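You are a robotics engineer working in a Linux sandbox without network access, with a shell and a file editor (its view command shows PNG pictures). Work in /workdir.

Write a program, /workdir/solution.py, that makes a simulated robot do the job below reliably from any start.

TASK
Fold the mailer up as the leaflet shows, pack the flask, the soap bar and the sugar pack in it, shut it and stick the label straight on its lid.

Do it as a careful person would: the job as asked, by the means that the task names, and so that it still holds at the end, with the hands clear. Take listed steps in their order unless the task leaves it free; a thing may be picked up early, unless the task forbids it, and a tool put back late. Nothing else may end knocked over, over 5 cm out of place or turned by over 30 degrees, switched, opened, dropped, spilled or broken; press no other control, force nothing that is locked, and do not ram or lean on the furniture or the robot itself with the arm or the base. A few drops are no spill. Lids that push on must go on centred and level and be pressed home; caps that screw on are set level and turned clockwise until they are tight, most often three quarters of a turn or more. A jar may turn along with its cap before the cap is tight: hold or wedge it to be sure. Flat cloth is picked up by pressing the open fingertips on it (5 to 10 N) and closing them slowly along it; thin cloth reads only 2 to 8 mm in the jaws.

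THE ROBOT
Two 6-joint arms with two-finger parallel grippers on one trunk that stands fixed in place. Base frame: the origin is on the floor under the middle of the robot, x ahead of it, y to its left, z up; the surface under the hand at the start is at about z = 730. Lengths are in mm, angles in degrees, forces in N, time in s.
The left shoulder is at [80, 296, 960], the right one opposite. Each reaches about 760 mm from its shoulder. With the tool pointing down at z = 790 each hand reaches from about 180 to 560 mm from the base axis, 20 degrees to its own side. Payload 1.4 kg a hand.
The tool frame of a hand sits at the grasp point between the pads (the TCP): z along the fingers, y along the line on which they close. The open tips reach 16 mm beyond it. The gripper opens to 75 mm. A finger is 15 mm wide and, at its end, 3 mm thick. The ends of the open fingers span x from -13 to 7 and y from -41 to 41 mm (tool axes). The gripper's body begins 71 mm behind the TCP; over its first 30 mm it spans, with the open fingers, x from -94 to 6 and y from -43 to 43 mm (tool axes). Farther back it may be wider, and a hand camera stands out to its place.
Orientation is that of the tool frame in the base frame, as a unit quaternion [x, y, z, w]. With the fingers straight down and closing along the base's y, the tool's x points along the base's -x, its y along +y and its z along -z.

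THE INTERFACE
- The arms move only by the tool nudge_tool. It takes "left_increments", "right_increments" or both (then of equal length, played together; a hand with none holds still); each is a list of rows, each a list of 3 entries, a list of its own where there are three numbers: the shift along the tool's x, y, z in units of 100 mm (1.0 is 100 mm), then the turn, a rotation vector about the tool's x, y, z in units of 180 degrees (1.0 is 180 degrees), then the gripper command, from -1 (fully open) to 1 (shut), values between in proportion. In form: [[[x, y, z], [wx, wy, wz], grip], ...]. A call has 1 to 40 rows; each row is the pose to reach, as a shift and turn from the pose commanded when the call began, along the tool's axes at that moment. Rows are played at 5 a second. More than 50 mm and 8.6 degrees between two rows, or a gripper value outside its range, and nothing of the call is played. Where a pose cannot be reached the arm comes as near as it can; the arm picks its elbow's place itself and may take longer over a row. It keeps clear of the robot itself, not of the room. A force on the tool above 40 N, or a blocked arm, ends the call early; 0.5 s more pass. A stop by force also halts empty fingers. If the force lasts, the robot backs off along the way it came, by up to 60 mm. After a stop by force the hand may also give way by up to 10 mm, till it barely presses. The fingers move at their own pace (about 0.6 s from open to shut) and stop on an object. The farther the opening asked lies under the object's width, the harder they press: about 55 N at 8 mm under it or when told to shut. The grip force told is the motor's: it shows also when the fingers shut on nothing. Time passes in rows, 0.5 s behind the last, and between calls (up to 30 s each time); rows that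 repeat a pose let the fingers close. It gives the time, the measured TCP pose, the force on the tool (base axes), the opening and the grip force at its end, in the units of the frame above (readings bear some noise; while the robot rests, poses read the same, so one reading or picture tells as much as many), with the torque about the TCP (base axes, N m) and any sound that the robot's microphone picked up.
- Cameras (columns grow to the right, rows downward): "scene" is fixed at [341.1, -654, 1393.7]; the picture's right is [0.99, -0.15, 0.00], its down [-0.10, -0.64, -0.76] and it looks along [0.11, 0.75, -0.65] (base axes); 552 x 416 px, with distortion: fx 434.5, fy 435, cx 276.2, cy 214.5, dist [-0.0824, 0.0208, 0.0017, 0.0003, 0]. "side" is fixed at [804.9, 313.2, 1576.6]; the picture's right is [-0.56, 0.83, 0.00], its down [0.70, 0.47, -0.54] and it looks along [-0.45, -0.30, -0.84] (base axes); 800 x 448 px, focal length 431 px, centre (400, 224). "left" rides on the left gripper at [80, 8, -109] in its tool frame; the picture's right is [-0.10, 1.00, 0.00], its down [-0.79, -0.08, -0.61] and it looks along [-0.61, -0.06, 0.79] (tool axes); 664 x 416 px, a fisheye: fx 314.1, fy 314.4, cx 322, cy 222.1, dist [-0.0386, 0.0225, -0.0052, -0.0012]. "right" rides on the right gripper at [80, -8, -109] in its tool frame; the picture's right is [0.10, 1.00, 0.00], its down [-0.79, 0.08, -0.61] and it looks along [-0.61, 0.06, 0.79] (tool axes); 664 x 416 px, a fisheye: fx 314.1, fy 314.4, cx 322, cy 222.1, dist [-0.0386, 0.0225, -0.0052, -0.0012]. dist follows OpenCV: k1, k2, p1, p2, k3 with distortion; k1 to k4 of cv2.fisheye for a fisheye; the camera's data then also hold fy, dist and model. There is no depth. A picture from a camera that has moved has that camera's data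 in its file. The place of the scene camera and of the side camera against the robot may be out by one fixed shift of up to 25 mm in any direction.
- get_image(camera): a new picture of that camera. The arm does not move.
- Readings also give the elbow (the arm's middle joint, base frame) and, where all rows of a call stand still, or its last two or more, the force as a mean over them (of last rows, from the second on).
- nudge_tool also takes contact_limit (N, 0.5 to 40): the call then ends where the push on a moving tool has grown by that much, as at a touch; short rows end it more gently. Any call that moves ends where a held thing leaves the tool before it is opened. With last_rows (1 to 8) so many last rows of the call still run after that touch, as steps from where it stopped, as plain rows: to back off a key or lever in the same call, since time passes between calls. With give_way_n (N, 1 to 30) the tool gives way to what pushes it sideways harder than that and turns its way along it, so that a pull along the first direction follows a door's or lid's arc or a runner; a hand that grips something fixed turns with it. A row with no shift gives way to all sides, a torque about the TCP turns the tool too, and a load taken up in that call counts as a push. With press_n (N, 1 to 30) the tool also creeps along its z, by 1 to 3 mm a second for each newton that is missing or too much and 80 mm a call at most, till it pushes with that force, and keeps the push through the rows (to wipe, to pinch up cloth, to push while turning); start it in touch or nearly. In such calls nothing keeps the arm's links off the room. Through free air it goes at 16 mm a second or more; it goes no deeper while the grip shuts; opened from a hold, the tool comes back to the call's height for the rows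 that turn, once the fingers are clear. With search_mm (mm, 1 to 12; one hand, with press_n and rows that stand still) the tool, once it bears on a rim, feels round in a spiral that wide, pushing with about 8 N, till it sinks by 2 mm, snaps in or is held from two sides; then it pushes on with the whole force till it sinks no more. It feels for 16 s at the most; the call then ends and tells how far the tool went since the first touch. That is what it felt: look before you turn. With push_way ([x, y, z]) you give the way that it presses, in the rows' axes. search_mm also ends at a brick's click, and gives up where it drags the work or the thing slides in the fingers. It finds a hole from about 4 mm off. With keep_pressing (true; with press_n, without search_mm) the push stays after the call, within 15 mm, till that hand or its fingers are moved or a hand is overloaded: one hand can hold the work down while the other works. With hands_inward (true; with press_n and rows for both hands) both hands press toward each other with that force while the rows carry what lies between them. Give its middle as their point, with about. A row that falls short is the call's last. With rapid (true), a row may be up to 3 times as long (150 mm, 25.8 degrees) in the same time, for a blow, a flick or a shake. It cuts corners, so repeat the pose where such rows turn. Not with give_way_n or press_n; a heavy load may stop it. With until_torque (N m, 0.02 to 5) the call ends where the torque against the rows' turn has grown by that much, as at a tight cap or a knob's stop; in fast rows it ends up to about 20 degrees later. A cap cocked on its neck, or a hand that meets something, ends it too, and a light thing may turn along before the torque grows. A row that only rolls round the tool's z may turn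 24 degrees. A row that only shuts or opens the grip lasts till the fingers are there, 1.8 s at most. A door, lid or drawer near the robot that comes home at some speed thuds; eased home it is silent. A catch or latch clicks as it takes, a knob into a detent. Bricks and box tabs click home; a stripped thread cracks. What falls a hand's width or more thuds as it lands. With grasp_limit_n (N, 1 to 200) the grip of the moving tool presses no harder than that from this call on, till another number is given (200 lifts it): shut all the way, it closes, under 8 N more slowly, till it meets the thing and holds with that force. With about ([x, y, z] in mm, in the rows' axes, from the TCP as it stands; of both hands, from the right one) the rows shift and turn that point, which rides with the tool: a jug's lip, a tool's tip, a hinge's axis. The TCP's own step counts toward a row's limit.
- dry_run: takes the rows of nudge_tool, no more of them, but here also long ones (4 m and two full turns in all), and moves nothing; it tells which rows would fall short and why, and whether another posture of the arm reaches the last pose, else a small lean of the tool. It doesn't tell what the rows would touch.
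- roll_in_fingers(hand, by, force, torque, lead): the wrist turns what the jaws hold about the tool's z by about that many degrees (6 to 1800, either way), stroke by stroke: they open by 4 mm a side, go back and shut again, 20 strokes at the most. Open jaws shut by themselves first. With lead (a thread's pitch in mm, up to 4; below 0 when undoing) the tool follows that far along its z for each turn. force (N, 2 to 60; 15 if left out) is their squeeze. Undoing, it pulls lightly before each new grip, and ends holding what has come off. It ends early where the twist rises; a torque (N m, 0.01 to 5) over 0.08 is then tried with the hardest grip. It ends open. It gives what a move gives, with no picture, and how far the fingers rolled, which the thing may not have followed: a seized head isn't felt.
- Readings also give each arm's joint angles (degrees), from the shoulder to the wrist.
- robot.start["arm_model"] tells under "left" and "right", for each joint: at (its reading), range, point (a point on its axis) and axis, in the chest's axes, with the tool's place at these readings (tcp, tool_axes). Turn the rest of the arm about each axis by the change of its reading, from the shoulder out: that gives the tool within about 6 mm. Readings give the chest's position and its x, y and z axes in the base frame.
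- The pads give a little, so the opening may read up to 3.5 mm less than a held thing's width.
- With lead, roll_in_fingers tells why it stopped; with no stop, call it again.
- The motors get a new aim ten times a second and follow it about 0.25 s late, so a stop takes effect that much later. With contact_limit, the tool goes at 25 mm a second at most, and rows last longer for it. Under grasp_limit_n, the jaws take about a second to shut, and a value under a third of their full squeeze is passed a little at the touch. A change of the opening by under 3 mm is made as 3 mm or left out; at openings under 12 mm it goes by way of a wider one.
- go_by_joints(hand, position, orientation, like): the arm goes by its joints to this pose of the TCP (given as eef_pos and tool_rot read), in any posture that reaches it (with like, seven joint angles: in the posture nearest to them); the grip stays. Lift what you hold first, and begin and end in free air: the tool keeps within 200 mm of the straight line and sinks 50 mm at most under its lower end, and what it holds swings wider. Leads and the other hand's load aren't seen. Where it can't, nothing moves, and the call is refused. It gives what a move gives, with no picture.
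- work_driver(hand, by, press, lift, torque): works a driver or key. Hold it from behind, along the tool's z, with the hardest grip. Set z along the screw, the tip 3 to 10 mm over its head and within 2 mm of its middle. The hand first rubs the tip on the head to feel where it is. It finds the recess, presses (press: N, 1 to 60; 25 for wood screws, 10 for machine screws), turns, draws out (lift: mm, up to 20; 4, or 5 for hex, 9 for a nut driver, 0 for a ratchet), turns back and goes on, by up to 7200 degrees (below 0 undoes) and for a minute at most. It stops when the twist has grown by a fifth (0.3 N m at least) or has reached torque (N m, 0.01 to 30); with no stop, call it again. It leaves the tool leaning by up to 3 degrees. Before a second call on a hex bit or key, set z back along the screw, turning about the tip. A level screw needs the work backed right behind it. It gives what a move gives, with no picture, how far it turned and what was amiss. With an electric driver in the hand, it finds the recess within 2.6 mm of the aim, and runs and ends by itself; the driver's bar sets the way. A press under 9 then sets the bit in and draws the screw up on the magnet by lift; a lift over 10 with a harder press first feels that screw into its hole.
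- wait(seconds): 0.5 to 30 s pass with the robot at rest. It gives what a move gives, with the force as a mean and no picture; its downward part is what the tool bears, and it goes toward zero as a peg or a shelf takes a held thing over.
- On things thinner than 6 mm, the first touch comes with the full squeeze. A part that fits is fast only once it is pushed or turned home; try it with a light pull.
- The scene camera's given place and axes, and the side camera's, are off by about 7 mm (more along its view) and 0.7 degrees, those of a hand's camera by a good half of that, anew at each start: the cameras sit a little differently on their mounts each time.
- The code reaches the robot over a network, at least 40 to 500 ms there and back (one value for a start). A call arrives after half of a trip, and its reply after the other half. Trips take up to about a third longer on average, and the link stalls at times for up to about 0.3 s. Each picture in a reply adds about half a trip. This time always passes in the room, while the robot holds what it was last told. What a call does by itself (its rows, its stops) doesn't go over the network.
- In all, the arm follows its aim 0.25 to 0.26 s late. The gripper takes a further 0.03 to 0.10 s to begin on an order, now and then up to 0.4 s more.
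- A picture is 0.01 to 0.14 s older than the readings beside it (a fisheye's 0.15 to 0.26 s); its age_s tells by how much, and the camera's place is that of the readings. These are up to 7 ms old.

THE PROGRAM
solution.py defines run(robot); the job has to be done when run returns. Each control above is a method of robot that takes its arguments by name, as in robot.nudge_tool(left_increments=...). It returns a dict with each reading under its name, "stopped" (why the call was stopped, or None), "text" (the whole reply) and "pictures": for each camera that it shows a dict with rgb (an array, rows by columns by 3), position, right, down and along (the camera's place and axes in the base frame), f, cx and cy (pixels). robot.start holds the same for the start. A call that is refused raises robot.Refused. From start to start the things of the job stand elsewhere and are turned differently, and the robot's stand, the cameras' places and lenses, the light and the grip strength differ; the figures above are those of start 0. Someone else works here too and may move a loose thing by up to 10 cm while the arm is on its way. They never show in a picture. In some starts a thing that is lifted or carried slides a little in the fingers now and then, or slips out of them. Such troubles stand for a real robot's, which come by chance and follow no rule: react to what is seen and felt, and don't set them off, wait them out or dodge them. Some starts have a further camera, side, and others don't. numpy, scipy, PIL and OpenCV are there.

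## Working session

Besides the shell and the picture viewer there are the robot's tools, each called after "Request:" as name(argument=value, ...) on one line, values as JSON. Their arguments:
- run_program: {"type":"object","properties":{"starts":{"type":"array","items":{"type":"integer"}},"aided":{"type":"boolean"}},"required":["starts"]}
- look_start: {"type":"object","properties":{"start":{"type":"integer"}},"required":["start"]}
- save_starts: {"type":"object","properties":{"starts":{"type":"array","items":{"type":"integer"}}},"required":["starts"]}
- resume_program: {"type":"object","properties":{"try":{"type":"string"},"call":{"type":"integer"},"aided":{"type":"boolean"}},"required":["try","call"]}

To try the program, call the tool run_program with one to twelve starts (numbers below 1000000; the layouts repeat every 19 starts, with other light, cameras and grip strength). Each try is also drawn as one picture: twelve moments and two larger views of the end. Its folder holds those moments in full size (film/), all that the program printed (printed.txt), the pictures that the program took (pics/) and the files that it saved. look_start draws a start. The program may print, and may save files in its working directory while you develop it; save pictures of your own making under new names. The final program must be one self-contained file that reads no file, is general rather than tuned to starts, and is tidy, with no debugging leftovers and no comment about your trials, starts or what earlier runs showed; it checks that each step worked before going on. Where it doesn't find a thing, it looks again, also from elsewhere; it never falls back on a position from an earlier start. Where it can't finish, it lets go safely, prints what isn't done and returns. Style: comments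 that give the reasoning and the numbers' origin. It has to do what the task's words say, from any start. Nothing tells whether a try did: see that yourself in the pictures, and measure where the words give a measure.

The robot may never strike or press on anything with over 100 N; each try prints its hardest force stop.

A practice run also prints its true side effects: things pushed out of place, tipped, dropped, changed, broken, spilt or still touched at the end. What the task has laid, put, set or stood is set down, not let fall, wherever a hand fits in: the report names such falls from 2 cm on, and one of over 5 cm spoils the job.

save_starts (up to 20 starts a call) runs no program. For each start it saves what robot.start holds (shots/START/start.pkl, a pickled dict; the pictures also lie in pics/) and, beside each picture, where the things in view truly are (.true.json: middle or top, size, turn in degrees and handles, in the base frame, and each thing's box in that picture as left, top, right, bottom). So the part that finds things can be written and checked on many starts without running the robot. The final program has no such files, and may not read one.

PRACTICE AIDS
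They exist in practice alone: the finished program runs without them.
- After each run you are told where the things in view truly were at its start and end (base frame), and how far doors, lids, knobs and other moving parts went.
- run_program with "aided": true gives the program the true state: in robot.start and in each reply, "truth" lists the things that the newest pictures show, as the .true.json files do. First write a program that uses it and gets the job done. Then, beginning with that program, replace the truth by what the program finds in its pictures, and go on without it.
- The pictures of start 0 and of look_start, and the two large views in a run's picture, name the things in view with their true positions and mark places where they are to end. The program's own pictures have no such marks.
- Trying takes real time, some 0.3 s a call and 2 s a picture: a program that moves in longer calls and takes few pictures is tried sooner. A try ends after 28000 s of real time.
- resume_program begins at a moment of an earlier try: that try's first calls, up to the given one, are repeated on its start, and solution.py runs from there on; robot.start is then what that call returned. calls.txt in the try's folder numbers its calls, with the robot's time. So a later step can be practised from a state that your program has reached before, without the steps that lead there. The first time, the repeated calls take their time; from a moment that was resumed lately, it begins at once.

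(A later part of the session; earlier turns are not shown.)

```bash
cd /workdir && cat src/fold.py
```

```text
# ---------------------------------------------------------------- folding

SIDES = {'left': -1, 'right': 1}        # the sign of the mailer's X
# A side's angles (outer wall, top strip, inner wall, front ear, back ear) when it is rolled, and when it has sprung open again.
ROLLED = (89.6, 80.4, 98.9, 89.5, 89.5)
SPRUNG = (52, 48, 66, 99, 92)


def side_angles(side, angles):
    return dict(zip([f'{side} {part}' for part in ('outer', 'top', 'inner', 'front ear', 'back ear')], angles))


def sprung(peak):
    """The angle at which a crease comes to rest after it has been folded this far (measured on this card)."""
    return max(0.62 * (peak - 14), 0)


class Folder(Bot):
    """The steps that fold the blank."""

    def at(self, p, R, point=TIP):
        """The hand's pose with this point of the tool at p; p and R are in the mailer's frame."""
        return self.tracker.M @ pose(p, R) @ pose(-np.asarray(point, float))

    def dwell(self):
        """A crease takes its full set in about ten seconds."""
        self.read(self.robot.wait(seconds=12))

    def against(self, name, angles, spot, R):
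        """The pose in which the shut fingers just touch a panel's outer face, their tips at this spot of it."""
        P = panel_poses(self.tracker.M, {**self.tracker.angles, **angles})[name]
        T = pose(apply(P, [*spot, 0]), self.tracker.M[:3, :3] @ R) @ pose(-TIP)
        points = apply(inv(P) @ T, both(FINGER, 0))
        return pose(-points[inside(PANELS[name].outline, points), 2].max() * P[:3, 2]) @ T

    # ------------------------------------------------------------ one hand folds a panel that lies on the table

    def prise_pose(self, name, along, way, pitch, behind, tilt, opening, height=2):
        """The inner fingertip on the parent panel, `behind` the crease, with the hand tilted about it."""
        panel = PANELS[name]
        R = upright(np.degrees(np.arctan2(*way * panel.axis[1::-1])), pitch, way * tilt)
        tip = [5 if pitch else 0, -np.sign(R[:, 1] @ panel.out) * opening / 2, 16]
        return self.at(panel.at * [1, 1, 0] - behind * panel.out + along * panel.axis + height * UP, R, tip), tip

    def prise_plan(self, name, peak, tilt, tighter=0):
        """Where the inner finger stands, and the steps of one pass: tilt, jaw opening there, and how much less is asked."""
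        panel, rest = PANELS[name], max(self.tracker.angles[name], 0)
        length = ((panel.outline - panel.at[:2]) @ panel.out[:2]).max()
        # The jaws open 75 mm; 5 mm are left beside the edge. The panel stops where its edge meets the inner pad.
        behind = max(min(70 - length * cos(rest), length * cos(180 - peak + tilt) / cos(tilt) + 3), 7)
        peak = min(peak, 180 + tilt - np.degrees(np.arccos(behind * cos(tilt) / length)))
        shut = (CARD + behind * sin(peak)) / sin(180 - peak + tilt)
        edge, high = behind + length * cos(rest), length * sin(rest)
        # Under about 36 degrees to the jaws' line the edge sticks to the pad and is lifted by the tilt alone;
        # beyond that it slides up the pad as the jaws close.
        if rest > 36:
            # The tilt comes before the closing: near the crease the outer tip would need so much force that the inner one slid.
            wide = behind * cos(tilt) + np.sqrt(max((0.7 * length) ** 2 - (behind * sin(tilt)) ** 2, 0))
            steps = [(0, min(edge, behind + 14), 0), (tilt, wide, 0), (tilt, shut, 0)]
        else:
            rise = min(high + behind * sin(tilt), length)
            slant = np.degrees(np.arcsin(rise / length))
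            # The squeeze makes the inner finger slide. It must not get past the crease, or the whole blank is lifted.
            squeeze = 18 if rest > 12 else behind - 1 + tighter
            steps = [(0 if rest > 8 else -3, edge, min(squeeze, 18)), (tilt, behind * cos(tilt) + length * cos(slant) - 2, min(squeeze, 14))]
            if slant > 38 and peak > tilt + slant:
                steps.append((tilt, shut, 0))
            else:
                peak = tilt + slant
        return behind, steps, peak

    # Tilt and pitch of the hand, and the best rating that they get: with less of either it takes more passes.
    PRISES = {(45, 30): 1, (38, 30): 0.45, (38, 15): 0.35, (30, 30): 0.3, (30, 15): 0.2, (30, 0): 0.1}

    def prise_options(self, name):
        middle = (PANELS[name].outline @ PANELS[name].axis[:2]).mean()
        alongs = {'front': (55, -55, 85, -85, 28, -28), 'left inner': (0, 8, -8), 'right inner': (0, 8, -8)}
        return [(hand, along, way, pitch, tilt) for tilt, pitch in self.PRISES
                for hand in (HANDS[::-1] if 'right' in name else HANDS)
                for along in alongs.get(name, [np.sign(middle) * 86]) for way in (1, -1)]

    def rate_prise(self, name, peak, card, hand, along, way, pitch, tilt):
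        worth = self.PRISES[tilt, pitch]
        if worth <= self.to_beat:
            return worth
        behind, steps, _ = self.prise_plan(name, peak, tilt)
        keys = []
        for angle, width, height in ((0, 75, 2), (*steps[-1][:2], 2), (0, 75, 80)):
            T, tip = self.prise_pose(name, along, way, pitch, behind, angle, width, height)
            keys.append((T, width, tip if height == 2 else None))
        return min(worth, self.rate(hand, keys, cards=[card] * 3))

    def prise(self, name, peak, tighter=0, outwards=0):
        """One pass: press the parent panel with one fingertip and bring the panel up with the other finger."""
        card = self.card({name: 0})
        hand, along, way, pitch, tilt = self.choose(
            self.prise_options(name), lambda *option: self.rate_prise(name, peak, card, *option), f'the {name} panel')
        behind, steps, peak = self.prise_plan(name, peak, tilt, tighter)
        press = PRESS * (1.4 if name == 'front' and self.tracker.angles[name] < 12 else 1)      # a long crease, not yet broken

        def place(*state):
            return self.prise_pose(name, along, way, pitch, behind - outwards, *state)

        self.park(other(hand))
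        self.approach(hand, lambda: place(0, 75, 80)[0], 75)
        T, tip = place(steps[0][0], 75)
        self.creep(hand, T, 36 * UP)
        self.go(hand, T, push=press, point=tip)
        for k, (angle, width, squeeze) in enumerate(steps):
            T, tip = place(angle, width)
            self.go(hand, T, opening=[width - squeeze], push=press, point=tip, grasp_limit_n=14,
                    speed=10 if squeeze and k else 5, hold=1 if k else 5)
        self.dwell()
        T, tip = place(tilt / 2, 75)
        self.go(hand, place(tilt, max(width, 50))[0], T, opening=[max(width, 50), 75], push=PRESS / 2, point=tip, speed=8, hold=0)
        self.go(hand, place(10, 75, 10)[0], place(0, 75, 80)[0])
        self.look(hand, moved=8, changed={name: sprung(peak)})

    def fold_flat(self, name, least, peak):
        """Fold a panel, pass by pass, till it stays at the least angle or more. After a pass in vain
        the jaws close further or less far, and the fingers stand further out or in (mm)."""
        variants = [(0, 0), (3, 2), (-2, 0), (5, -3), (1, 4), (12, 0)]
        for _ in range(12):
            before = self.tracker.angles[name]
            if before >= least:
                return
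            self.prise(name, peak, *variants[0])
            if self.tracker.angles[name] < max(before + 3, 5):
                variants.append(variants.pop(0))
            elif self.tracker.angles[name] > 12:
                variants.sort(key=any)
        raise Failure(f'the {name} panel does not stay up')

    # ------------------------------------------------------------ pinching a panel that stands

    def pinch_pose(self, name, spot, heading, flip, angles=None):
        """The pads on this spot of a panel, with the fingers pointing along this heading in the flat blank.
        Flip (1 or -1) picks the side of the camera."""
        P = panel_poses(self.tracker.M, {**self.tracker.angles, **(angles or {})})[name]
        y, z = np.array([0, 0, flip]), np.array([cos(heading), sin(heading), 0])
        return P @ pose([*spot, CARD / 2], np.array([np.cross(y, z), y, z]).T) @ pose([0, 0, -8])

    def pinch(self, hand, place, opening=40, force=55, back=65, aside=0, push=None):
        """Close the jaws on card at the pose that place() gives once the hand has had a look.
        For card that leans, they come in this far aside, along the mailer's X."""
        self.approach(hand, lambda: place() @ pose([0, 0, -back]), opening)
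        T = place()
        self.creep(hand, pose(aside * self.tracker.M[:3, 0]) @ T, -50 * T[:3, 2])
        if push is not None:
            self.go(hand, T, push=push / 3)
        self.go(hand, T, opening=[0], grasp_limit_n=force, speed=10, hold=4, push=push)
        self.check_hold(hand)

    def check_hold(self, hand):
        self.check(self.arms[hand].width > 1, f'the {hand} hand has no hold on the card')

    def let_go(self, hand, opening=35, back=65):
        T = self.here(hand)
        if self.arms[hand].push.any():
            self.go(hand, T)
        self.go(hand, T, opening=[opening], speed=10)
        self.go(hand, T @ pose([0, 0, -back]))

    def hold_front(self, holders, places, site=None):
        """Hold the front wall, and by it the mailer, with one of these hands, so far towards its own end.
        The hold has to fit at the site as well, if one is given. Returns the hand."""
        move = np.eye(4) if site is None else site @ inv(self.tracker.M)

        def place(hand, X, pitch):
            s = SIDES[hand]
            return self.pinch_pose('front', (s * X, -104), 90 + s * pitch, -s, {'front': max(self.tracker.angles['front'], 83)})

        def rating(*option):
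            T = place(*option)
            return self.rate(option[0], [(T, 40), (T @ pose([0, 0, -65]), 40), (move @ T, 35)], cards=[card, card, None])

        card = self.card()
        option = self.choose([(hand, X, pitch) for pitch in (34, 26, 18) for hand in holders for X in places], rating, 'the front wall')
        self.park(other(option[0]))
        self.pinch(option[0], lambda: place(*option))
        return option[0]

    def hold_ear(self, site):
        """Hold the blank by a back ear that stands, in a way that fits at the site as well. Returns the hand."""
        move, card = site @ inv(self.tracker.M), self.card()

        def place(hand, side, slant, flip):
            s = SIDES[side]
            return self.pinch_pose(side + ' back ear', (s * 136, 86), 90 + s * (90 + slant), flip * s)

        def rating(*option):
            T = place(*option)
            return self.rate(option[0], [(A @ T @ pose([0, 0, -back]), 40) for A in (np.eye(4), move) for back in (0, 65)],
                             cards=[card, card, None, None])

        options = [(hand, side, slant, flip) for flip in (1, -1) for slant in (0, -25, 25) for side in HANDS
                   for hand in (side, other(side)) if self.tracker.angles[side + ' back ear'] > 70]
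        if not options:
            raise Failure('the flat blank offers no hold')
        option = self.choose(options, rating, 'a back ear')
        self.park(other(option[0]))
        self.pinch(option[0], lambda: place(*option))
        return option[0]

    def fold_front_ear(self, side):
        """The shut fingers sweep the ear round. The wall is held, or it would tip inwards and jam the ear on the floor."""
        name, s = side + ' front ear', SIDES[side]

        def path(bearing, pitch, lean):
            R = rot('x', -lean) @ upright(-90 + s * bearing, pitch)
            return [self.against(name, {name: angle}, (s * 136, -98), R) for angle in (-25, 0, 25, 50, 75, 100, 125, 155, 185)]

        def rating(*option):
            poses = path(*option)
            return self.rate(side, [(T, 0) for T in poses[::2] + [pose(45 * UP) @ poses[0]]], self.posture(other(side)))

        option = self.choose([(bearing, pitch, lean) for lean in (0, 10) for pitch in (30, 15) for bearing in (90, 60, 120, 30)],
                             rating, f'the {name}')
        self.approach(side, lambda: pose(45 * UP) @ path(*option)[0], 0)
        poses = path(*option)
        self.go(side, poses[0], hold=0)
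        self.go(side, *poses[1:], speed=8, hold=15)
        self.go(side, *poses[-2:1:-1], pose(50 * UP) @ poses[2], speed=12)
        self.look(side, moved=3, changed={name: sprung(173)}, spread=3)

    def swing_side(self, side, opening, start, *stops):
        """Pinch a side's inner wall and lead the side through these stops: the pads' distance from the flat blank's middle,
        and the angles of outer wall, top strip and inner wall. Start gives the first one from the angles at rest."""
        s = SIDES[side]

        def place(pitch, X, *angles):
            return self.pinch_pose(side + ' inner', (s * X, 0), 90 + s * (90 - pitch), s, side_angles(side, angles))

        def first():
            return start(*[self.tracker.angles[name] for name in side_angles(side, range(3))])

        def rating(pitch):
            T = place(pitch, *first())
            keys = [(T @ pose([0, 0, -80]), opening), (T, opening)] + [(place(pitch, *stop), 3) for stop in stops]
            return self.rate(side, keys, self.posture(other(side)))

        pitch, = self.choose([(10,), (18,), (25,), (0,), (34,)], rating, f'the {side} side')
        self.pinch(side, lambda: place(pitch, *first()), opening, 200, 80)
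        last = first()
        for stop in stops:
            self.go(side, *[place(pitch, *row) for row in np.linspace(last, stop, 6)[1:]], speed=8, hold=8,
                    push=-5 * UP if stop[1] < 10 else None)
            last = stop
        self.let_go(side, min(opening, 44), 80)

    def raise_side(self, side):
        """Swing a side up once, so that a finger can get under it."""
        self.swing_side(side, 36, lambda *rest: (210, *rest), (210, 95, 0, 5), (210, 45, 0, 10))
        self.look(side, moved=4, changed=side_angles(side, (37, 0, 38)), spread=3, otherwise=side_angles(side, (0, 0, 65)))

    def break_top(self, side):
        """Break the crease of the narrow top strip, which else stays straight while the soft one beside it takes the bend,
        and the tabs miss their slots. The pads cover the inner wall, the strip and 6 mm more; the table backs the outer wall."""
        self.swing_side(side, 56, lambda outer, top, inner: (168, outer, top + 0.55 * inner, 0),
                        (170, 4, 105, 0), (171, 85, 30, 0), (171, 45, 45, 0))
        self.look(side, moved=4, changed=side_angles(side, (30, 52, 19)), spread=3, otherwise=side_angles(side, (24, 1, 59)))

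    def raise_back(self, holder, site):
        """Swing the back wall up by its standing ears. A wrist turns through only half of the way, and the lid's
        weight would tip the blank if it were let go, so the hands take turns. The holder stays."""
        for hand, start, end in ((other(holder), 0, 52), (holder, 46, 89)):
            s, name = SIDES[hand], hand + ' back ear'

            def place(slant, ear, angle):
< truncated 90 characters >e: ear, 'back': angle})

            def rating(slant, ear):
                T = place(slant, ear, start)
                return self.rate(hand, [(T @ pose([0, 0, -65]), 30), (T, 30), (place(slant, ear, end), 3)],
                                 self.posture(other(hand)), [self.card(), self.card(), self.card({'back': end})])

            grip = self.choose([(start + more, ear) for ear in (90, 86) for more in (0, -5, 5, -10)], rating, f'the {name}')
            self.pinch(hand, lambda: place(*grip, self.tracker.angles['back']), 36, aside=s * 45 * cos(self.tracker.angles[name]))
            if hand == holder:
                self.let_go(other(hand), 25)
            M, now = self.tracker.M, self.tracker.angles['back']
            goal = site if hand == holder else M
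            self.go(hand, *[between(M, goal, t) @ inv(M) @ place(*grip, now + t * (end - now)) for t in np.linspace(0, 1, 7)[1:]],
                    speed=8, push=-2 * UP)
            self.tracker.put(goal)
            self.look('scene', moved=10, changed={'back': end - 1, name: grip[1]}, spread=1.5)

    def side_pose(self, side, Y, Z, pitch):
        """The jaws astride the box's side, with their tips at this place."""
        return self.at([SIDES[side] * 100, Y, Z], upright(-90, pitch))

    def hold_back_ear(self, side):
        """Take over the back wall by this ear. The fingertips stand on the floor and keep the box from sliding."""
        def rating(pitch):
            T = self.side_pose(side, 16, 6, pitch)
            return self.rate(side, [(T @ pose([0, 0, -90]), 36), (T, 36)], self.posture(other(side)), [self.card()] * 2)

        pitch, = self.choose([(35,), (30,), (25,)], rating, f'the {side} back ear')
        self.pinch(side, lambda: self.side_pose(side, 16, 6, pitch), 36, back=90, aside=-6 * SIDES[side], push=-10 * UP)
        self.let_go(other(side), 30, 90)
        return pitch

    def hold_side(self, side):
        """Hold the box down by a side that is rolled."""
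        def rating(*option):
            T = self.side_pose(side, *option)
            return self.rate(side, [(T @ pose([0, 0, -65]), 36), (T, 36, TIP)], cards=[self.card()] * 2)

        option = self.choose([(5, 25, 30), (-5, 25, 20), (10, 30, 35)], rating, f'the rolled {side} side')
        self.park(other(side))
        self.pinch(side, lambda: self.side_pose(side, *option), 36)

    def draw_down(self, side, Y, pitch):
        """Take an ear's end higher up and push it down to the floor, which draws its wall upright."""
        self.go(side, self.arms[side].true_pose())
        self.go(side, self.here(side), self.side_pose(side, Y, 26, pitch), opening=[26, 26], speed=8)
        self.go(side, self.here(side), opening=[0], speed=10, grasp_limit_n=25, hold=4)
        self.go(side, self.side_pose(side, Y, 19, pitch), push=-16 * UP, hold=6)

    # ------------------------------------------------------------ rolling a side

    # The two fingertips' way, as distance from the box's middle and height. The leading one stays on the middle of the
    # inner wall, leads it over the ears and folds it down; the other gets under the outer wall and pushes it upright.
    # They rise a little at the end, which keeps the tabs from jamming on the floor short of their slots.
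    ROLL = (((183, 59), (215, 13)), ((128, 60), (160, 14)), ((118.5, 67.5), (146, 28)), ((108, 77), (134, 40)), ((87, 85), (117, 46)),
            ((71, 82), (101, 44)), ((61, 64), (102, 34)), ((66, 37), (106, 28)), ((85, 30), (106, 29)), ((99.9, 35), (100, 35)))

    def roll_path(self, side, pitch, Y):
        s, keys = SIDES[side], []
        for lead, trail in self.ROLL:
            across = np.subtract(trail, lead)
            lean = 90 - np.degrees(np.arctan2(across[0], -across[1]))
            X, Z = lead + across / 2
            keys.append((self.at([s * X, Y, Z], upright(-90, pitch, -s * lean)), float(np.linalg.norm(across))))
        return keys

    def roll(self, side):
        def rating(*option):
            keys = self.roll_path(side, *option)
            return self.rate(side, [keys[k] for k in (1, 5, 7, 9)], self.posture(other(side)), [None] * 2 + [self.card({side + ' outer': 90})] * 2)

        option = self.choose([(30, -5), (20, -20), (35, 5)], rating, f'the {side} side')
        self.approach(side, lambda: self.roll_path(side, *option)[0][0] @ pose([0, 0, -25]), 75)
        for T, opening in self.roll_path(side, *option):
            self.go(side, T, opening=[opening], speed=6, grasp_limit_n=200, hold=2 if opening > 5 else 5)
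        for lower in (10, 18):
            if self.arms[side].width > 11.5:
                self.go(side, pose(-lower * UP) @ T, pose((12 - lower) * UP) @ T, opening=[26, 0], speed=4, hold=5)
        self.check(7.5 < self.arms[side].width < 18, f'the {side} inner wall has not come down')     # three layers of card
        self.tracker.loosen(2, side_angles(side, ROLLED), 1)

    def press_tabs(self, side, forces, clicks):
        """Push down, harder step by step, till so many tabs have clicked."""
        T = self.here(side)
        try:
            for force in forces:
                if self.clicks < clicks:
                    self.go(side, T, push=-force * UP, hold=5)
            self.go(side, self.arms[side].true_pose())
        except Stopped:     # the arm can push no harder in this posture
            self.anchor(side)

    def seat(self, side, clicks):
        """Hold a rolled side just so loosely that the card can slide, and drag its tabs down."""
        self.go(side, self.here(side), opening=[7.5], hold=5)
        self.press_tabs(side, (8, 14, 19, 24), clicks)

    def close_side(self, side, pitch=None):
        """Roll a side while the other hand holds the box, and again if it springs open. An ear whose wall leans out by over
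        6 degrees holds the top strip up; a holder that has the back ear, at this pitch, then draws both walls upright."""
        holder, clicks = other(side), self.clicks + 2
        for _ in range(3):
            try:
                self.go(holder, self.here(holder), push=-10 * UP)
                self.roll(side)
                T = self.here(side)
                self.seat(side, clicks)
                if pitch and self.clicks < clicks:
                    self.go(side, self.here(side), T, T, opening=[14, 14, 5.5], speed=5, hold=5)       # clamps the ears meanwhile
                    for Y in (-16, 20):
                        self.draw_down(holder, Y, pitch)
                    self.seat(side, clicks)
            except Failure as trouble:
                print(f'Trouble with rolling the {side} side: {trouble}')
                self.anchor(side)
            self.let_go(side, 30, 90)
            self.look(side, moved=4, changed=side_angles(side, ROLLED), spread=1, otherwise=side_angles(side, SPRUNG))
            if self.clicks >= clicks or self.tracker.angles[side + ' outer'] > 75:
                self.tracker.loosen(0, {**side_angles(side, ROLLED), 'front': 88}, 1.5)
                return
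        raise Failure(f'the {side} side does not stay rolled')

    def press_home(self, side):
        """Press on a rolled side's ridge with the shut fingers."""
        def place(bearing, lean, Z=66):
            return self.at([SIDES[side] * 99, -4, Z], upright(bearing, 0, lean * cos(bearing)))

        def rating(*option):
            return self.rate(side, [(place(*option), 0, TIP), (place(*option, 120), 0)], cards=[self.card()] * 2)

        option = self.choose([(bearing, lean) for lean in (8, 15) for bearing in (0, 180)], rating, f'the {side} ridge')
        self.approach(side, lambda: place(*option, 120), 0)
        self.creep(side, place(*option), 36 * UP)
        self.press_tabs(side, (8, 12, 16, 20, 25, 30), min(self.clicks + 2, 4))
        self.go(side, place(*option, 120))

    # ------------------------------------------------------------ the lid

    def lid_pose(self, spot, heading, flip, ahead=0):
        """As pinch_pose on the lid, but with the tips at the spot and the jaws' middle this far ahead of the card."""
        return self.pinch_pose('lid', spot, heading, flip) @ pose([0, flip * ahead, -8])

    def hold_lid(self, hand):
        """Pinch across a flat wing's crease, below the reach of the tuck flap."""
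        s = SIDES[hand]

        def place(height, slope, flip):
            return self.lid_pose((s * 74, height), 90 + s * (90 + slope), flip)

        def rating(*option):
            return self.rate(hand, [(place(*option) @ pose([0, 0, -85]), 40), (place(*option), 40)], cards=[self.card()] * 2)

        option = self.choose([(160, 25, s), (168, 25, -s), (160, 15, s), (168, 40, -s)], rating, 'the lid')
        self.park(other(hand))
        self.pinch(hand, lambda: place(*option), back=85)

    # The front fingertip's way over a flap: how far beyond the crease and ahead of the lid it is (mm),
    # and its push in these two directions (N). The creases take about 0.3 and 0.1 N m.
    TUCK = ((70, 30, 0, 0), (38, 30, 0, 0), (25, 36, 0, 0), (10, 39, -2, 0), (0, 40, -4.5, 0), (-5, 40, -5.5, 0))
    WING = ((72, -18, 0, 0), (40, -18, 0, 0), (35, 20, -1.3, 2.2), (20, 35, -2.2, 1.3), (0, 40, -2.5, 0), (-20, 35, -2.2, -1.3), (-38, 35, 0, 0))

    def fold_flap(self, hand, name, grips, way, peak=None):
        """One finger pushes a flap over and the jaws slide astride the fold; closing, they bring it to the peak angle.
        A grip is the place along the crease, and the fingers' heading and flip."""
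        panel, width, depth = PANELS[name], 44, 38

        def place(along, heading, flip, beyond, ahead, opening=width):
            slope = abs(np.tan(np.radians(heading))) if 'wing' in name else 0      # a wing is too narrow to be crossed aslant
            spot = panel.at + beyond * panel.out + (along + slope * beyond) * np.abs(panel.axis)
            return self.lid_pose(spot[:2], heading, flip, ahead - opening / 2)

        def rating(*grip):
            return self.rate(hand, [(place(*grip, *way[k][:2]), width) for k in (0, 1, -1)], self.posture(other(hand)),
                             [self.card()] * 2 + [self.card({name: 140})])

        grip = self.choose(grips, rating, f'the {name}')
        self.approach(hand, lambda: place(*grip, *way[0][:2]), width)
        lid = panel_poses(self.tracker.M, self.tracker.angles)['lid'][:3, :3]
        for beyond, ahead, outwards, forwards in way[1:]:
            self.go(hand, place(*grip, beyond, ahead), speed=6, push=lid @ (outwards * panel.out + forwards * UP))
        if peak:
            shut = CARD + depth * np.tan(np.radians(180 - peak))
            self.go(hand, place(*grip, -depth, shut - CARD / 2, shut), opening=[shut], speed=5, grasp_limit_n=200, hold=4)
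        self.dwell()
        if peak:
            self.go(hand, place(*grip, -30, 65, 75), place(*grip, 25, 65, 75), opening=[75, 75], speed=8)
        else:
            self.go(hand, place(*grip, 20, 38), place(*grip, 60, 34), speed=8)

    def turn_tuck(self, hand):
        """A push from behind would move the soft arms sooner than this long crease, so the flap is first turned in a pinch."""
        s = SIDES[hand]

        def place(pitch, angle):
            return self.pinch_pose('tuck', (s * 50, 275), -90 - s * pitch, s, {'tuck': angle})

        def rating(pitch):
            return self.rate(hand, [(place(pitch, 0) @ pose([0, 0, -65]), 40), (place(pitch, 80), 3)], self.posture(other(hand)))

        pitch, = self.choose([(55,), (45,), (35,)], rating, 'the tuck flap')
        self.pinch(hand, lambda: place(pitch, self.tracker.angles['tuck']))
        self.go(hand, *[place(pitch, angle) for angle in np.linspace(self.tracker.angles['tuck'], 80, 5)[1:]], speed=8)
        self.dwell()
        self.go(hand, place(pitch, 62), place(pitch, 46), speed=8)
        self.let_go(hand)
        self.look(hand, moved=4, changed={'tuck': 46})

    def fold_tuck(self, hand):
        s = SIDES[hand]
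        self.fold_flap(hand, 'tuck', [(s * 50, -90 - s * pitch, s) for pitch in (40, 50, 60)], self.TUCK)
        self.look(hand, moved=4, changed={'tuck': 60, 'lid': 0})

    def fold_wing(self, side):
        s = SIDES[side]
        self.fold_flap(side, side + ' wing', [(Y, 90 + s * (90 + slope), flip * s) for Y, slope, flip in
                                              ((170, 10, 1), (175, 20, 1), (180, 33, 1), (180, 18, -1), (180, 33, -1))], self.WING, 162)
        self.look(side, moved=4, changed={side + ' wing': 94, 'lid': 0})

    # The angles of lid and tuck flap, the hand's lean towards the front, its opening, and its push to the back and upwards (N).
    NIP = ((12, 64, 0, 54, -0.7, -1), (23, 72, 0, 54, -0.3, -1.8), (24, 86, -4, 54, 1.2, -3.4), (21, 98, -8, 54, 2, -4.6),
           (18, 110, -12, 54, 2.7, -6), (18, 112, -12, 40, 2.7, -6))
    SHUT = ((20, 112, -12, 40, 0.8, -3.5), (32, 112, -2, 40, 1, -3), (45, 112, 11, 40, 1.1, -2.6), (58, 112, 24, 40, 1.2, -2.4),
            (68, 112, 32, 40, 1.2, -2.2))

    def shut(self, hand):
        """Only the tuck flap's spring keeps the lid shut, so it is folded no further than it must be to pass the front wall.
        One fingertip pushes it down, the jaws nip the fold, and so they lead it into the box."""
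        s = SIDES[hand]

        def place(pitch, lid, tuck, lean, opening):
            R = rot('x', lean) @ upright(-90 + s * 90, pitch)
            tip = [5, -np.sign(R[1, 1]) * opening / 2, 16]
            flap = panel_poses(np.eye(4), {'back': 90, 'lid': lid, 'tuck': tuck})['tuck']
            return self.at(apply(flap, [0, PANELS['tuck'].at[1] + 36, 0]), R, tip), opening, tip

        def first(pitch):
            return place(pitch, self.tracker.angles['lid'], self.tracker.angles['tuck'], 0, 54)[0]

        def rating(pitch):
            return self.rate(hand, [(pose(30 * UP) @ first(pitch), 54)] + [place(pitch, *step[:4])[:2] for step in self.SHUT[::2]])

        pitch, = self.choose([(20,), (30,), (40,), (50,)], rating, 'the lid')
        self.approach(hand, lambda: pose(30 * UP) @ first(pitch), 54)
        self.creep(hand, first(pitch), 30 * UP)
        for *state, back, up in self.NIP + self.SHUT:
            T, opening, tip = place(pitch, *state)
            self.go(hand, T, opening=[opening], speed=6, push=self.tracker.M[:3, :3] @ [0, back, up], point=tip, grasp_limit_n=200)
        for angle, lean, opening, force in ((70, 30, 60, 2.5), (73, -10, 60, 3), (90, -10, 60, 5), (90, -10, 60, 10)):
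            R = rot('x', lean) @ upright(-90 + s * 90, pitch)
            tip = [5, np.sign(R[1, 1]) * opening / 2, 16]
            lid = panel_poses(np.eye(4), {'back': 90, 'lid': angle})['lid']
            self.go(hand, self.at(apply(lid, [0, PANELS['tuck'].at[1] - 34, 0]), R, tip), opening=[opening], speed=6, push=-force * UP, point=tip)
        self.dwell()
        self.go(hand, self.here(hand))
        self.go(hand, pose(90 * UP) @ self.here(hand))
        self.look(hand, 'scene', moved=8, changed={'lid': 88, 'tuck': 89})
```

```bash
cd /workdir && cat src/pack.py
```

```text
# ---------------------------------------------------------------- goods and label

def nearer(T):
    """The hand on the side of this pose."""
    return HANDS[int(T[1, 3] < 0)]


def near(A, B, length, angle):
    return bool(np.all(np.less(gap(A, B), (length, angle))))


class Packer(Folder):
    """The steps that find and move things."""
    margin = 22         # mm between the card and the items on the table
    held = None         # the thing that is being carried, the hand and its grip

    # Poses of the left hand (the right one's mirror them) from which it looks over the table: x, y, height, pitch.
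    # The second set is for what the first has not shown.
    OVERVIEWS = (((290, 330, 215, -12), (430, 300, 220, 5)), ((330, 180, 240, 0), (340, 450, 230, -5), (480, 400, 200, 15)))

    def survey(self, names):
        """Find these things, wherever they are on the table."""
        x, y = self.tracker.M[:2, 3]
        pictures = [self.picture('scene')]
        for views in self.OVERVIEWS:
            for hand, s in zip(HANDS, (1, -1)):
                for ahead, aside, height, pitch in views:
                    T = pose([ahead, s * aside + y / 2, TABLE + height], upright(180, pitch))
                    if self.rate(hand, [(T, 75)], cards=[self.card()]) > 0:
                        self.travel(hand, T, 75)
                        pictures.append(self.picture(hand))
                self.park(hand)
            found = {name: find_anywhere(pictures, name, [(x + 130, y + 330), (x + 130, y - 330)]) for name in names}
            self.things.update({name: Block(T, BOUNDS[name]) for name, (score, T) in found.items() if score > 0.6})
            names = [name for name, (score, _) in found.items() if score <= 0.6]
            if not names:
                return
        raise Failure(f'the {names[0]} is not to be seen')

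    def find_leaflet(self):
        """The leaflet stands close behind the blank and leans back by 35 degrees. If neither hand sees it there, it is not in the way."""
        guess = pose(self.tracker.M[:3, 3] + [370, 0, 0], rot('z', -90))
        for hand in (nearer(guess), other(nearer(guess))):
            picture = self.peer(hand, guess[:3, 3], slants=(50, 58))
            score, T = match(picture, LEAFLET_FOOT, guess, 160, 3, np.arange(-30, 30.1, 2))
            self.park(hand)
            if score > 0.3:
                self.things['leaflet'] = Block(T @ pose(R=rot('x', 55)), ((-250, 0, -150), (250, 325, 0)))
                return

    def peer(self, hand, point, height=210, slants=(10, 30, 45)):
        """A picture of this point from so far above."""
        def place(slant, bearing):
            eye = point + height * (UP + np.tan(np.radians(slant)) * rot('z', bearing)[:, 0])
            # Pitched so, the camera sees the point between the fingertips and the picture's edge.
            return pose(eye, upright(bearing, slant - 20)) @ pose([-80, 0, 109])

        def rating(*option):
            T = place(*option)
            return min(self.rate(hand, [(T, 75)]), self.spare(self.posture(hand, T, 75), card=card) / 15)

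        card = self.card()
        option = self.choose([(slant, bearing) for slant in slants for bearing in (180, 140, 220, 100, 260)], rating, 'a view')
        self.park(other(hand))
        self.travel(hand, place(*option), 75)
        return self.picture(hand)

    def locate(self, name):
        """Have a close look at a thing, which may have been moved by 100 mm. Glare can hide it from one view,
        so each look is from elsewhere; after two in vain the whole table is searched."""
        for k, slants in enumerate(((10, 30, 45), (35, 45), (20, 30, 45), (45, 35), (0, 20, 40))):
            thing = self.things[name]
            picture = self.peer(nearer(thing.T), thing.T[:3, 3], slants=slants)
            score, T = find(picture, LOOKS[name], thing.T, 130)
            if score > (0.35 if near(T, thing.T, 12, 8) else 0.55):
                moved, thing.T = gap(thing.T, T)[0], square_up(picture, T) if name == 'label' else T
                if moved < 30:
                    return
            elif k % 2:
                self.survey([name])
        raise Failure(f'the {name} cannot be made out')

    def verify(self, hand, name):
        """Make sure that a thing is still there, now that the hand has come to it."""
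        thing = self.things[name]
        score, T = match(self.picture(hand), LOOKS[name], thing.T, 30, 2, np.arange(-16, 16.1, 4))
        self.check(score > 0.25 and near(T, thing.T, 14, 10), f'the {name} is no longer where it was')

    # ------------------------------------------------------------ sliding

    def slide(self, name, goal):
        """Press two fingertips on an item and draw it to the goal. They hold twice as well as the table (friction 0.7 against 0.35)."""
        def place(bearing, pitch, t):
            return between(T, goal, t) @ pose([-3, 0, 0], upright(bearing, pitch)) @ pose([-5 * np.sign(pitch), 0, -16])

        def rating(hand, *touch):
            keys = [(place(*touch, t), opening, TIP) for t in (0, 1)] + [(pose(50 * UP) @ place(*touch, t), opening) for t in (0, 1)]
            return self.rate(hand, keys, cards=[card] * 4, but=[name])

        T, card, opening, force = self.things[name].T, self.card(), 24, 6
        hand, *touch = self.choose([(hand, bearing, pitch) for pitch in (0, 25, 45, -20) for hand in (nearer(T), other(nearer(T)))
                                    for bearing in range(-90, 270, 45)], rating, f'the {name}')
        self.park(other(hand))
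        self.travel(hand, pose(50 * UP) @ place(*touch, 0), opening)
        self.verify(hand, name)
        self.creep(hand, place(*touch, 0), 36 * UP)
        self.go(hand, place(*touch, 0), push=-force * UP)
        way = unit(place(*touch, 1)[:3, 3] - place(*touch, 0)[:3, 3])
        self.go(hand, *[place(*touch, t) for t in (0.25, 0.5, 0.75, 1)], speed=8, push=force * (0.3 * way - UP))
        self.go(hand, place(*touch, 1))
        self.go(hand, pose(50 * UP) @ place(*touch, 1))

    def sweep(self, site):
        """The mailer's poses on its way to the site: straight, or round a corner if the feeder is in the way."""
        M = self.tracker.M
        shift = site[:3, 3] - M[:3, 3]
        ways = [[between(A, B, t) for A, B in ((M, corner), (corner, site)) for t in (0.5, 1)]
                for corner in (between(M, site, 0.5), pose(shift * [0, 1, 0]) @ M, pose(shift) @ M, pose(-shift) @ site)]
        return self.best(ways, lambda *way: min(map(self.clearance, way[:-1])) / 4)[0]

    def shift(self, site):
        """Draw the mailer to the site by a panel that stands."""
        self.clear_way(self.sweep(site))
        if not near(self.tracker.M, site, 7, 2.5):
            hand = self.hold_front(HANDS, (30, 65), site) if self.tracker.angles['front'] > 70 else self.hold_ear(site)
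            self.go(hand, *[M @ inv(self.tracker.M) @ self.here(hand) for M in self.sweep(site)], speed=8)
            self.tracker.put(site)
            self.let_go(hand)
            self.look(hand, 'scene', moved=8)

    def work_area(self, sites):
        """The card's points as the mailer passes these poses. While its sides are open, the hands need the whole flat blank's room."""
        angles = self.tracker.angles if self.tracker.angles['left outer'] > 80 else {}
        return np.vstack([card_points(M, angles) for M in sites])

    def clear_way(self, sites):
        """Slide aside the items that lie where the mailer is to go."""
        self.clear(self.work_area(sites), ITEMS)

    def clear(self, area, names):
        for name in 3 * names:
            if name in self.things and self.things[name].distance(area).min() < self.margin:
                self.locate(name)
                if self.things[name].distance(area).min() < self.margin:
                    self.set_aside(name, area, names)

    def set_aside(self, name, area, movable, suits=lambda goal: 1):
        """Slide an item, by the shortest free way, to a place that lies off this area and suits.
        Where there is none, the other movable items make room first."""
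        thing, card, tree = self.things[name], self.card(), cKDTree(area)
        movable = tuple(one for one in movable if one != name)

        def room(T, but):
            points = apply(T, thing.skin())
            return min(card.query(points, distance_upper_bound=60)[0].min(),
                       *[one.distance(points).min() for key, one in self.things.items() if key not in (name, *but)])

        def rating(goal, but=()):
            score = (tree.query(apply(goal, thing.skin()), distance_upper_bound=90)[0].min() - self.margin - 6) / 15
            if score > 0:
                score = min(score, (room(goal, but) - 12) / 8)
            if score < 0 or min(room(T, but) for T in way(goal)) < min(room(thing.T, but) - 2, 8):
                return -1
            return min(score, suits(goal))

        def way(goal):
            return [between(thing.T, goal, t) for t in np.linspace(0.1, 1, 10)]

        x, y = thing.T[:2, 3]
        goals = [pose(thing.T[:3, 3] + length * rot('z', heading)[:, 0], rot('z', turn) @ thing.T[:3, :3])
                 for length in range(30, 260, 25) for turn in (0, 35, -35, 70, -70) for heading in range(0, 360, 20)]
        # So far the arms reach, and the table is sure to.
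        goals = [(T,) for T in goals if min(x, 290) <= T[0, 3] < 570 and 130 < T[1, 3] * np.sign(y) < max(abs(y), 430)]
        (goal,), score = self.best(goals, rating)
        if score < 0:
            goal, = self.choose(goals, lambda T: rating(T, movable), f'a free place for the {name}')
            self.clear(np.vstack([area] + [apply(T, thing.skin()) for T in way(goal)[2:]]), movable)
        self.slide(name, goal)
        thing.T = goal
        self.locate(name)

    # ------------------------------------------------------------ packing

    # Where each item goes in the box (X, Y), and how far it leans as it is set down: the fingers
    # thicken by 20 degrees towards the hand and would else meet the side walls.
    BERTHS = {'soap bar': (57, 10, -15), 'sugar pack': (-57, 10, 15), 'flask': (0, 5, 0)}
    # From which end the hand comes, and how far it is pitched to keep its body off the standing lid.
    GRIPS = ((1, 33), (-1, 33), (1, 40), (-1, 40))

    @staticmethod
    def grip(way, pitch):
        """The hand's pose in an item's frame, with the jaws across its width."""
        return pose([0, 0, -9], upright(90 + 90 * way, pitch)) @ pose([0, 0, -11])

    def berth(self, name, way, pitch):
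        (X, Y, lean), (_, half, height) = self.BERTHS[name], np.abs(BOUNDS[name][0])
        item = pose([X, Y, CARD + abs(sin(lean)) * half], rot('y', lean) @ rot('z', 90 * way)) @ pose(height * UP)
        return self.tracker.M @ item @ self.grip(way, pitch)

    def rate_grip(self, name, T, card, *grip):
        T = T @ self.grip(*grip)
        return min(self.rate(nearer(T), [(T, 70), (pose(60 * UP) @ T, 70)], cards=[card] * 2, but=[name]),
                   card.query(apply(T, both(ROUGH_FINGER, 70)), distance_upper_bound=30)[0].min() / 10 - 1)

    def rate_berth(self, hand, name, *grip):
        return self.rate(hand, [(self.berth(name, *grip), 50)], but=ITEMS)

    def take(self, name):
        """Pick an item up, after sliding it to a better place if need be."""
        def ease(T):
            return max(self.rate_grip(name, T, card, *grip) for grip in self.GRIPS) - 0.15

        card = self.card()
        self.locate(name)
        for _ in range(3):
            if ease(self.things[name].T) < 0:
                self.set_aside(name, self.work_area([self.tracker.M]), ITEMS, ease)
        thing = self.things[name]
        hand = nearer(thing.T)
        grip = self.choose(self.GRIPS, lambda *grip: min(self.rate_grip(name, thing.T, card, *grip), self.rate_berth(hand, name, *grip)),
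                           f'the {name}')
        arm, T = self.arms[hand], thing.T @ self.grip(*grip)
        self.travel(hand, pose(60 * UP) @ T, 70)
        self.verify(hand, name)
        self.creep(hand, T, 40 * UP)
        self.go(hand, T, opening=0, grasp_limit_n=10, hold=8)       # gentle enough for a light carton
        self.check(abs(arm.width - 2 * thing.high[1]) < 5, f'the {name} is not properly in the jaws')
        arm.load, self.held = apply(inv(self.grip(*grip)), thing.skin()), (name, hand, grip)
        self.go(hand, pose(50 * UP) @ T, speed=10)

    def unload(self):
        self.held = None
        for arm in self.arms.values():
            arm.load = np.zeros((0, 3))

    def put_back(self):
        """Set the item that is being carried down where it was taken."""
        name, hand, grip = self.held
        T = self.things[name].T @ self.grip(*grip)
        self.travel(hand, pose(50 * UP) @ T)
        self.go(hand, T, speed=8)
        self.unload()
        self.let_go(hand, 70)

    def lies_in_box(self, hand, name):
        middle = self.tracker.M @ pose([0, 0, CARD - BOUNDS[name][0][2]])
        for slants in ((15, 25, 35), (30, 40)):
            score, T = find(self.peer(hand, middle[:3, 3], 240, slants), LOOKS[name], middle, 90, CARD_COLOUR)
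            if score > 0.4 and np.all(np.abs(apply(inv(middle), T[:3, 3])[:2]) < (82, 42)):
                return True
        return False

    def pack(self, name):
        """Put an item into the box. One that has slipped out of the jaws may have landed there."""
        if self.held and self.arms[self.held[1]].width < 35:
            hand = self.held[1]
            self.unload()
        else:
            if not self.held:
                self.take(name)
            hand = self.held[1]
            self.set_in(*self.held)
        self.check(self.lies_in_box(hand, name), f'the {name} does not lie in the box')
        del self.things[name]

    def set_in(self, name, hand, grip):
        arm, X = self.arms[hand], self.BERTHS[name][0]

        def above(Y, share=1.0):
            return share * self.tracker.M[:3, :3] @ [-X / 3, Y, 85]

        self.approach(hand, lambda: pose(above(-5)) @ self.berth(name, *grip))
        T = self.berth(name, *grip)
        self.creep(hand, T, above(-5, 0.6))
        self.check(arm.width > 35, f'the {name} has slipped out of the jaws')
        self.unload()
        self.go(hand, T, push=-2 * UP)
        T = pose(6 * self.tracker.M[:3, 1]) @ T
        self.go(hand, T, speed=3)
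        self.go(hand, T, opening=arm.width + 7, hold=4)
        self.go(hand, pose(above(-25)) @ T, speed=12)
        self.look(hand, moved=4)

    # ------------------------------------------------------------ the label

    LABEL_SPOT = np.array([12, 1, 64.0])        # the leaflet has it a little right of the lid's middle
    # The camera's side, and the hand's lean to the front and pitch. The more it leans, the less the label is bent.
    LABEL_GRIPS = [(bearing, lean, pitch) for lean, pitch in ((50, 0), (42, 0), (50, -20), (35, 0), (42, -20), (50, -40), (35, -20), (40, -40))
                   for bearing in (0, 180)]

    @staticmethod
    def label_grip(bearing, lean, pitch):
        """The hand's pose in the label's frame, with the tips on the strip that stands out from the feeder."""
        return pose([0, -12, 0], rot('x', lean) @ upright(bearing, pitch)) @ pose(-TIP)

    def laying_pose(self, grip, Y, Z, opening=0):
        """The lower fingertip this far from where it holds the laid label."""
        bearing, lean, pitch = grip
        return self.at(self.LABEL_SPOT + [0, Y - 12, Z], rot('x', min(lean, 45)) @ upright(bearing, pitch), [0, cos(bearing) * opening / 2, 16])

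    def choose_label_grip(self):
        L, card = self.things['label'].T, self.card()

        def rating(*grip):
            T = L @ self.label_grip(*grip)
            keys = [(T, 20), (pose(-18 * L[:3, 1]) @ T, 20), (self.laying_pose(grip, -19, 3, 16), 16), (self.laying_pose(grip, 7, 70), 0)]
            return self.rate(nearer(L), keys, cards=[card] * 4, but=['label'])

        return self.choose(self.LABEL_GRIPS, rating, 'the label')

    def take_label(self):
        """Pinch the label's free edge and peel it off the feeder."""
        self.locate('label')
        L, grip = self.things['label'].T, self.choose_label_grip()
        hand, T, back = nearer(L), L @ self.label_grip(*grip), -18 * L[:3, 1]
        self.travel(hand, pose(back + 40 * UP) @ T, 20)
        self.verify(hand, 'label')
        self.creep(hand, pose(back) @ T, 30 * UP)
        self.go(hand, T, speed=5)
        self.go(hand, T, opening=[0], speed=5, grasp_limit_n=200, hold=4)
        self.go(hand, pose(back + 35 * UP) @ T, speed=4)
        self.held = 'label', hand, grip
        self.go(hand, pose(95 * UP) @ T)

    def lay_label(self, hand, grip):
        """Let the far edge touch first and lower the label on to the lid; then draw the lower finger out from under it."""
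        self.approach(hand, lambda: self.laying_pose(grip, 7, 70))
        self.creep(hand, self.laying_pose(grip, 7, 22), 30 * UP)
        self.go(hand, self.laying_pose(grip, 2, 12), self.laying_pose(grip, 0, 3), speed=4)
        self.unload()
        self.go(hand, self.laying_pose(grip, 0, 3, 16), opening=[16], speed=4, hold=4)
        self.go(hand, self.laying_pose(grip, -19, 3, 16), self.laying_pose(grip, -34, 30, 16), speed=4)

    def find_label(self, hand):
        """The label's pose on the lid."""
        for slants in ((10, 30, 45), (35, 45)):
            picture = self.peer(hand, apply(self.tracker.M, self.LABEL_SPOT), 190, slants)
            self.look(hand)
            score, T = find(picture, LOOKS['label'][1:], self.tracker.M @ pose(self.LABEL_SPOT), 60, CARD_COLOUR)
            if score > 0.5:
                return square_up(picture, T)
        raise Failure('the label is not to be seen on the lid')

    def smooth_label(self, L):
        """Rub the label down from its middle to both ends, in three rows a fingertip wide."""
        def place(bearing, pitch, Y):
            return L @ pose([0, Y, 0], upright(bearing, pitch)) @ pose([-5 * np.sign(pitch), 0, -16])

        def rating(hand, *touch):
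            return self.rate(hand, [(place(*touch, Y), 72, TIP) for Y in (-15, 15)] + [(pose(30 * UP) @ place(*touch, 15), 0)])

        hand, *touch = self.choose([(hand, bearing, pitch) for pitch in (0, 20, 40) for hand in (nearer(L), other(nearer(L)))
                                    for bearing in (-90, 90)], rating, 'the laid label')
        self.park(other(hand))
        for Y in (0, -15, 15):
            T = place(*touch, Y)
            self.travel(hand, pose(30 * UP) @ T, 0)
            self.creep(hand, T, 24 * UP)
            self.go(hand, T, push=-8 * UP)
            self.go(hand, T, opening=[72], push=-8 * UP, speed=8)
            self.go(hand, T)
            self.go(hand, pose(30 * UP) @ T)
```

```bash
cd /workdir && cat tools/mocksum.sh tools/mocks.sh; for n in $(seq 0 18); do echo "== $n"; grep -E "Trouble|GIVEN|DONE|Done|Not done" /tmp/mock/$n.txt | cut -c1-150 | head -5; done
```

```text
#!/bin/bash
for n in "$@"; do echo "== $n $(tail -1 /tmp/mock/$n.txt) slides $(grep -c 'ee place' /tmp/mock/$n.txt)"; grep -E "Trouble|BAD|GIVEN|Error|line [0-9]| -0\.[1-9]$" /tmp/mock/$n.txt | cut -c1-150 | awk '{k=$0; sub(/^\[[0-9]*\] /,"",k)} !s[k]++' | head -${N:-6}; done
#!/bin/bash
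# mocks.sh starts... : the planning-only mock on many layouts, two at a time
export OMP_NUM_THREADS=1 OPENBLAS_NUM_THREADS=1; mkdir -p /tmp/mock; cp /workdir/solution.py /tmp/mock/sol.py; export SOL=/tmp/mock/sol.py
printf '%s\n' "$@" | xargs -P 2 -I{} sh -c 'python3 /workdir/tools/mock.py {} > /tmp/mock/{}.txt 2>&1'
== 0
[40] DONE 0 find_mailer 1s
[56] DONE 1 find_things 0s
[88] DONE 2 raise_first_ear 1s
[88] DONE 3 raise_panel 0s
[119] DONE 4 raise_panel 1s
== 1
[40] DONE 0 find_mailer 1s
[56] DONE 1 find_things 0s
[88] DONE 2 raise_first_ear 1s
[88] DONE 3 raise_panel 0s
[121] DONE 4 raise_panel 1s
== 2
[40] DONE 0 find_mailer 1s
[56] DONE 1 find_things 0s
[101] DONE 2 raise_first_ear 1s
[101] DONE 3 raise_panel 0s
[132] DONE 4 raise_panel 1s
== 3
[40] DONE 0 find_mailer 1s
[56] DONE 1 find_things 0s
[102] DONE 2 raise_first_ear 1s
[134] DONE 3 raise_panel 1s
[134] DONE 4 raise_panel 0s
== 4
[40] DONE 0 find_mailer 1s
[56] DONE 1 find_things 0s
[89] DONE 2 raise_first_ear 1s
[89] DONE 3 raise_panel 0s
[121] DONE 4 raise_panel 1s
== 5
[40] DONE 0 find_mailer 1s
[56] DONE 1 find_things 0s
[102] DONE 2 raise_first_ear 1s
[102] DONE 3 raise_panel 0s
[134] DONE 4 raise_panel 1s
== 6
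[40] DONE 0 find_mailer 1s
[56] DONE 1 find_things 0s
[89] DONE 2 raise_first_ear 1s
[89] DONE 3 raise_panel 0s
[120] DONE 4 raise_panel 1s
== 7
[40] DONE 0 find_mailer 1s
[56] DONE 1 find_things 0s
[89] DONE 2 raise_first_ear 1s
[89] DONE 3 raise_panel 0s
[131] DONE 4 raise_panel 1s
== 8
[40] DONE 0 find_mailer 1s
[56] DONE 1 find_things 0s
[88] DONE 2 raise_first_ear 1s
[88] DONE 3 raise_panel 0s
[131] DONE 4 raise_panel 1s
== 9
[40] DONE 0 find_mailer 1s
[56] DONE 1 find_things 0s
[88] DONE 2 raise_first_ear 1s
[88] DONE 3 raise_panel 0s
[130] DONE 4 raise_panel 2s
== 10
[40] DONE 0 find_mailer 1s
[56] DONE 1 find_things 0s
[88] DONE 2 raise_first_ear 1s
[88] DONE 3 raise_panel 0s
[119] DONE 4 raise_panel 1s
== 11
[40] DONE 0 find_mailer 1s
[56] DONE 1 find_things 0s
[102] DONE 2 raise_first_ear 1s
[102] DONE 3 raise_panel 0s
[146] DONE 4 raise_panel 1s
== 12
[40] DONE 0 find_mailer 1s
[56] DONE 1 find_things 0s
[88] DONE 2 raise_first_ear 0s
[88] DONE 3 raise_panel 0s
[121] DONE 4 raise_panel 1s
== 13
[40] DONE 0 find_mailer 1s
[56] DONE 1 find_things 0s
[88] DONE 2 raise_first_ear 0s
[88] DONE 3 raise_panel 0s
[119] DONE 4 raise_panel 1s
== 14
[40] DONE 0 find_mailer 1s
[54] DONE 1 find_things 0s
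[85] DONE 2 raise_first_ear 0s
[116] DONE 3 raise_panel 1s
[116] DONE 4 raise_panel 0s
== 15
[40] DONE 0 find_mailer 1s
[56] DONE 1 find_things 0s
[59] Trouble with creasing a back ear: no hand can get at a free place for the sugar pack
[72] Trouble with creasing a back ear: no hand can get at a free place for the sugar pack
[85] Trouble with creasing a back ear: no hand can get at a free place for the sugar pack
== 16
[40] DONE 0 find_mailer 1s
[56] DONE 1 find_things 0s
[89] DONE 2 raise_first_ear 1s
[89] DONE 3 raise_panel 0s
[120] DONE 4 raise_panel 1s
== 17
[40] DONE 0 find_mailer 1s
[56] DONE 1 find_things 0s
[87] DONE 2 raise_first_ear 0s
[119] DONE 3 raise_panel 1s
[119] DONE 4 raise_panel 0s
== 18
[40] DONE 0 find_mailer 1s
[56] DONE 1 find_things 0s
[88] DONE 2 raise_first_ear 0s
[88] DONE 3 raise_panel 0s
[130] DONE 4 raise_panel 2s
```

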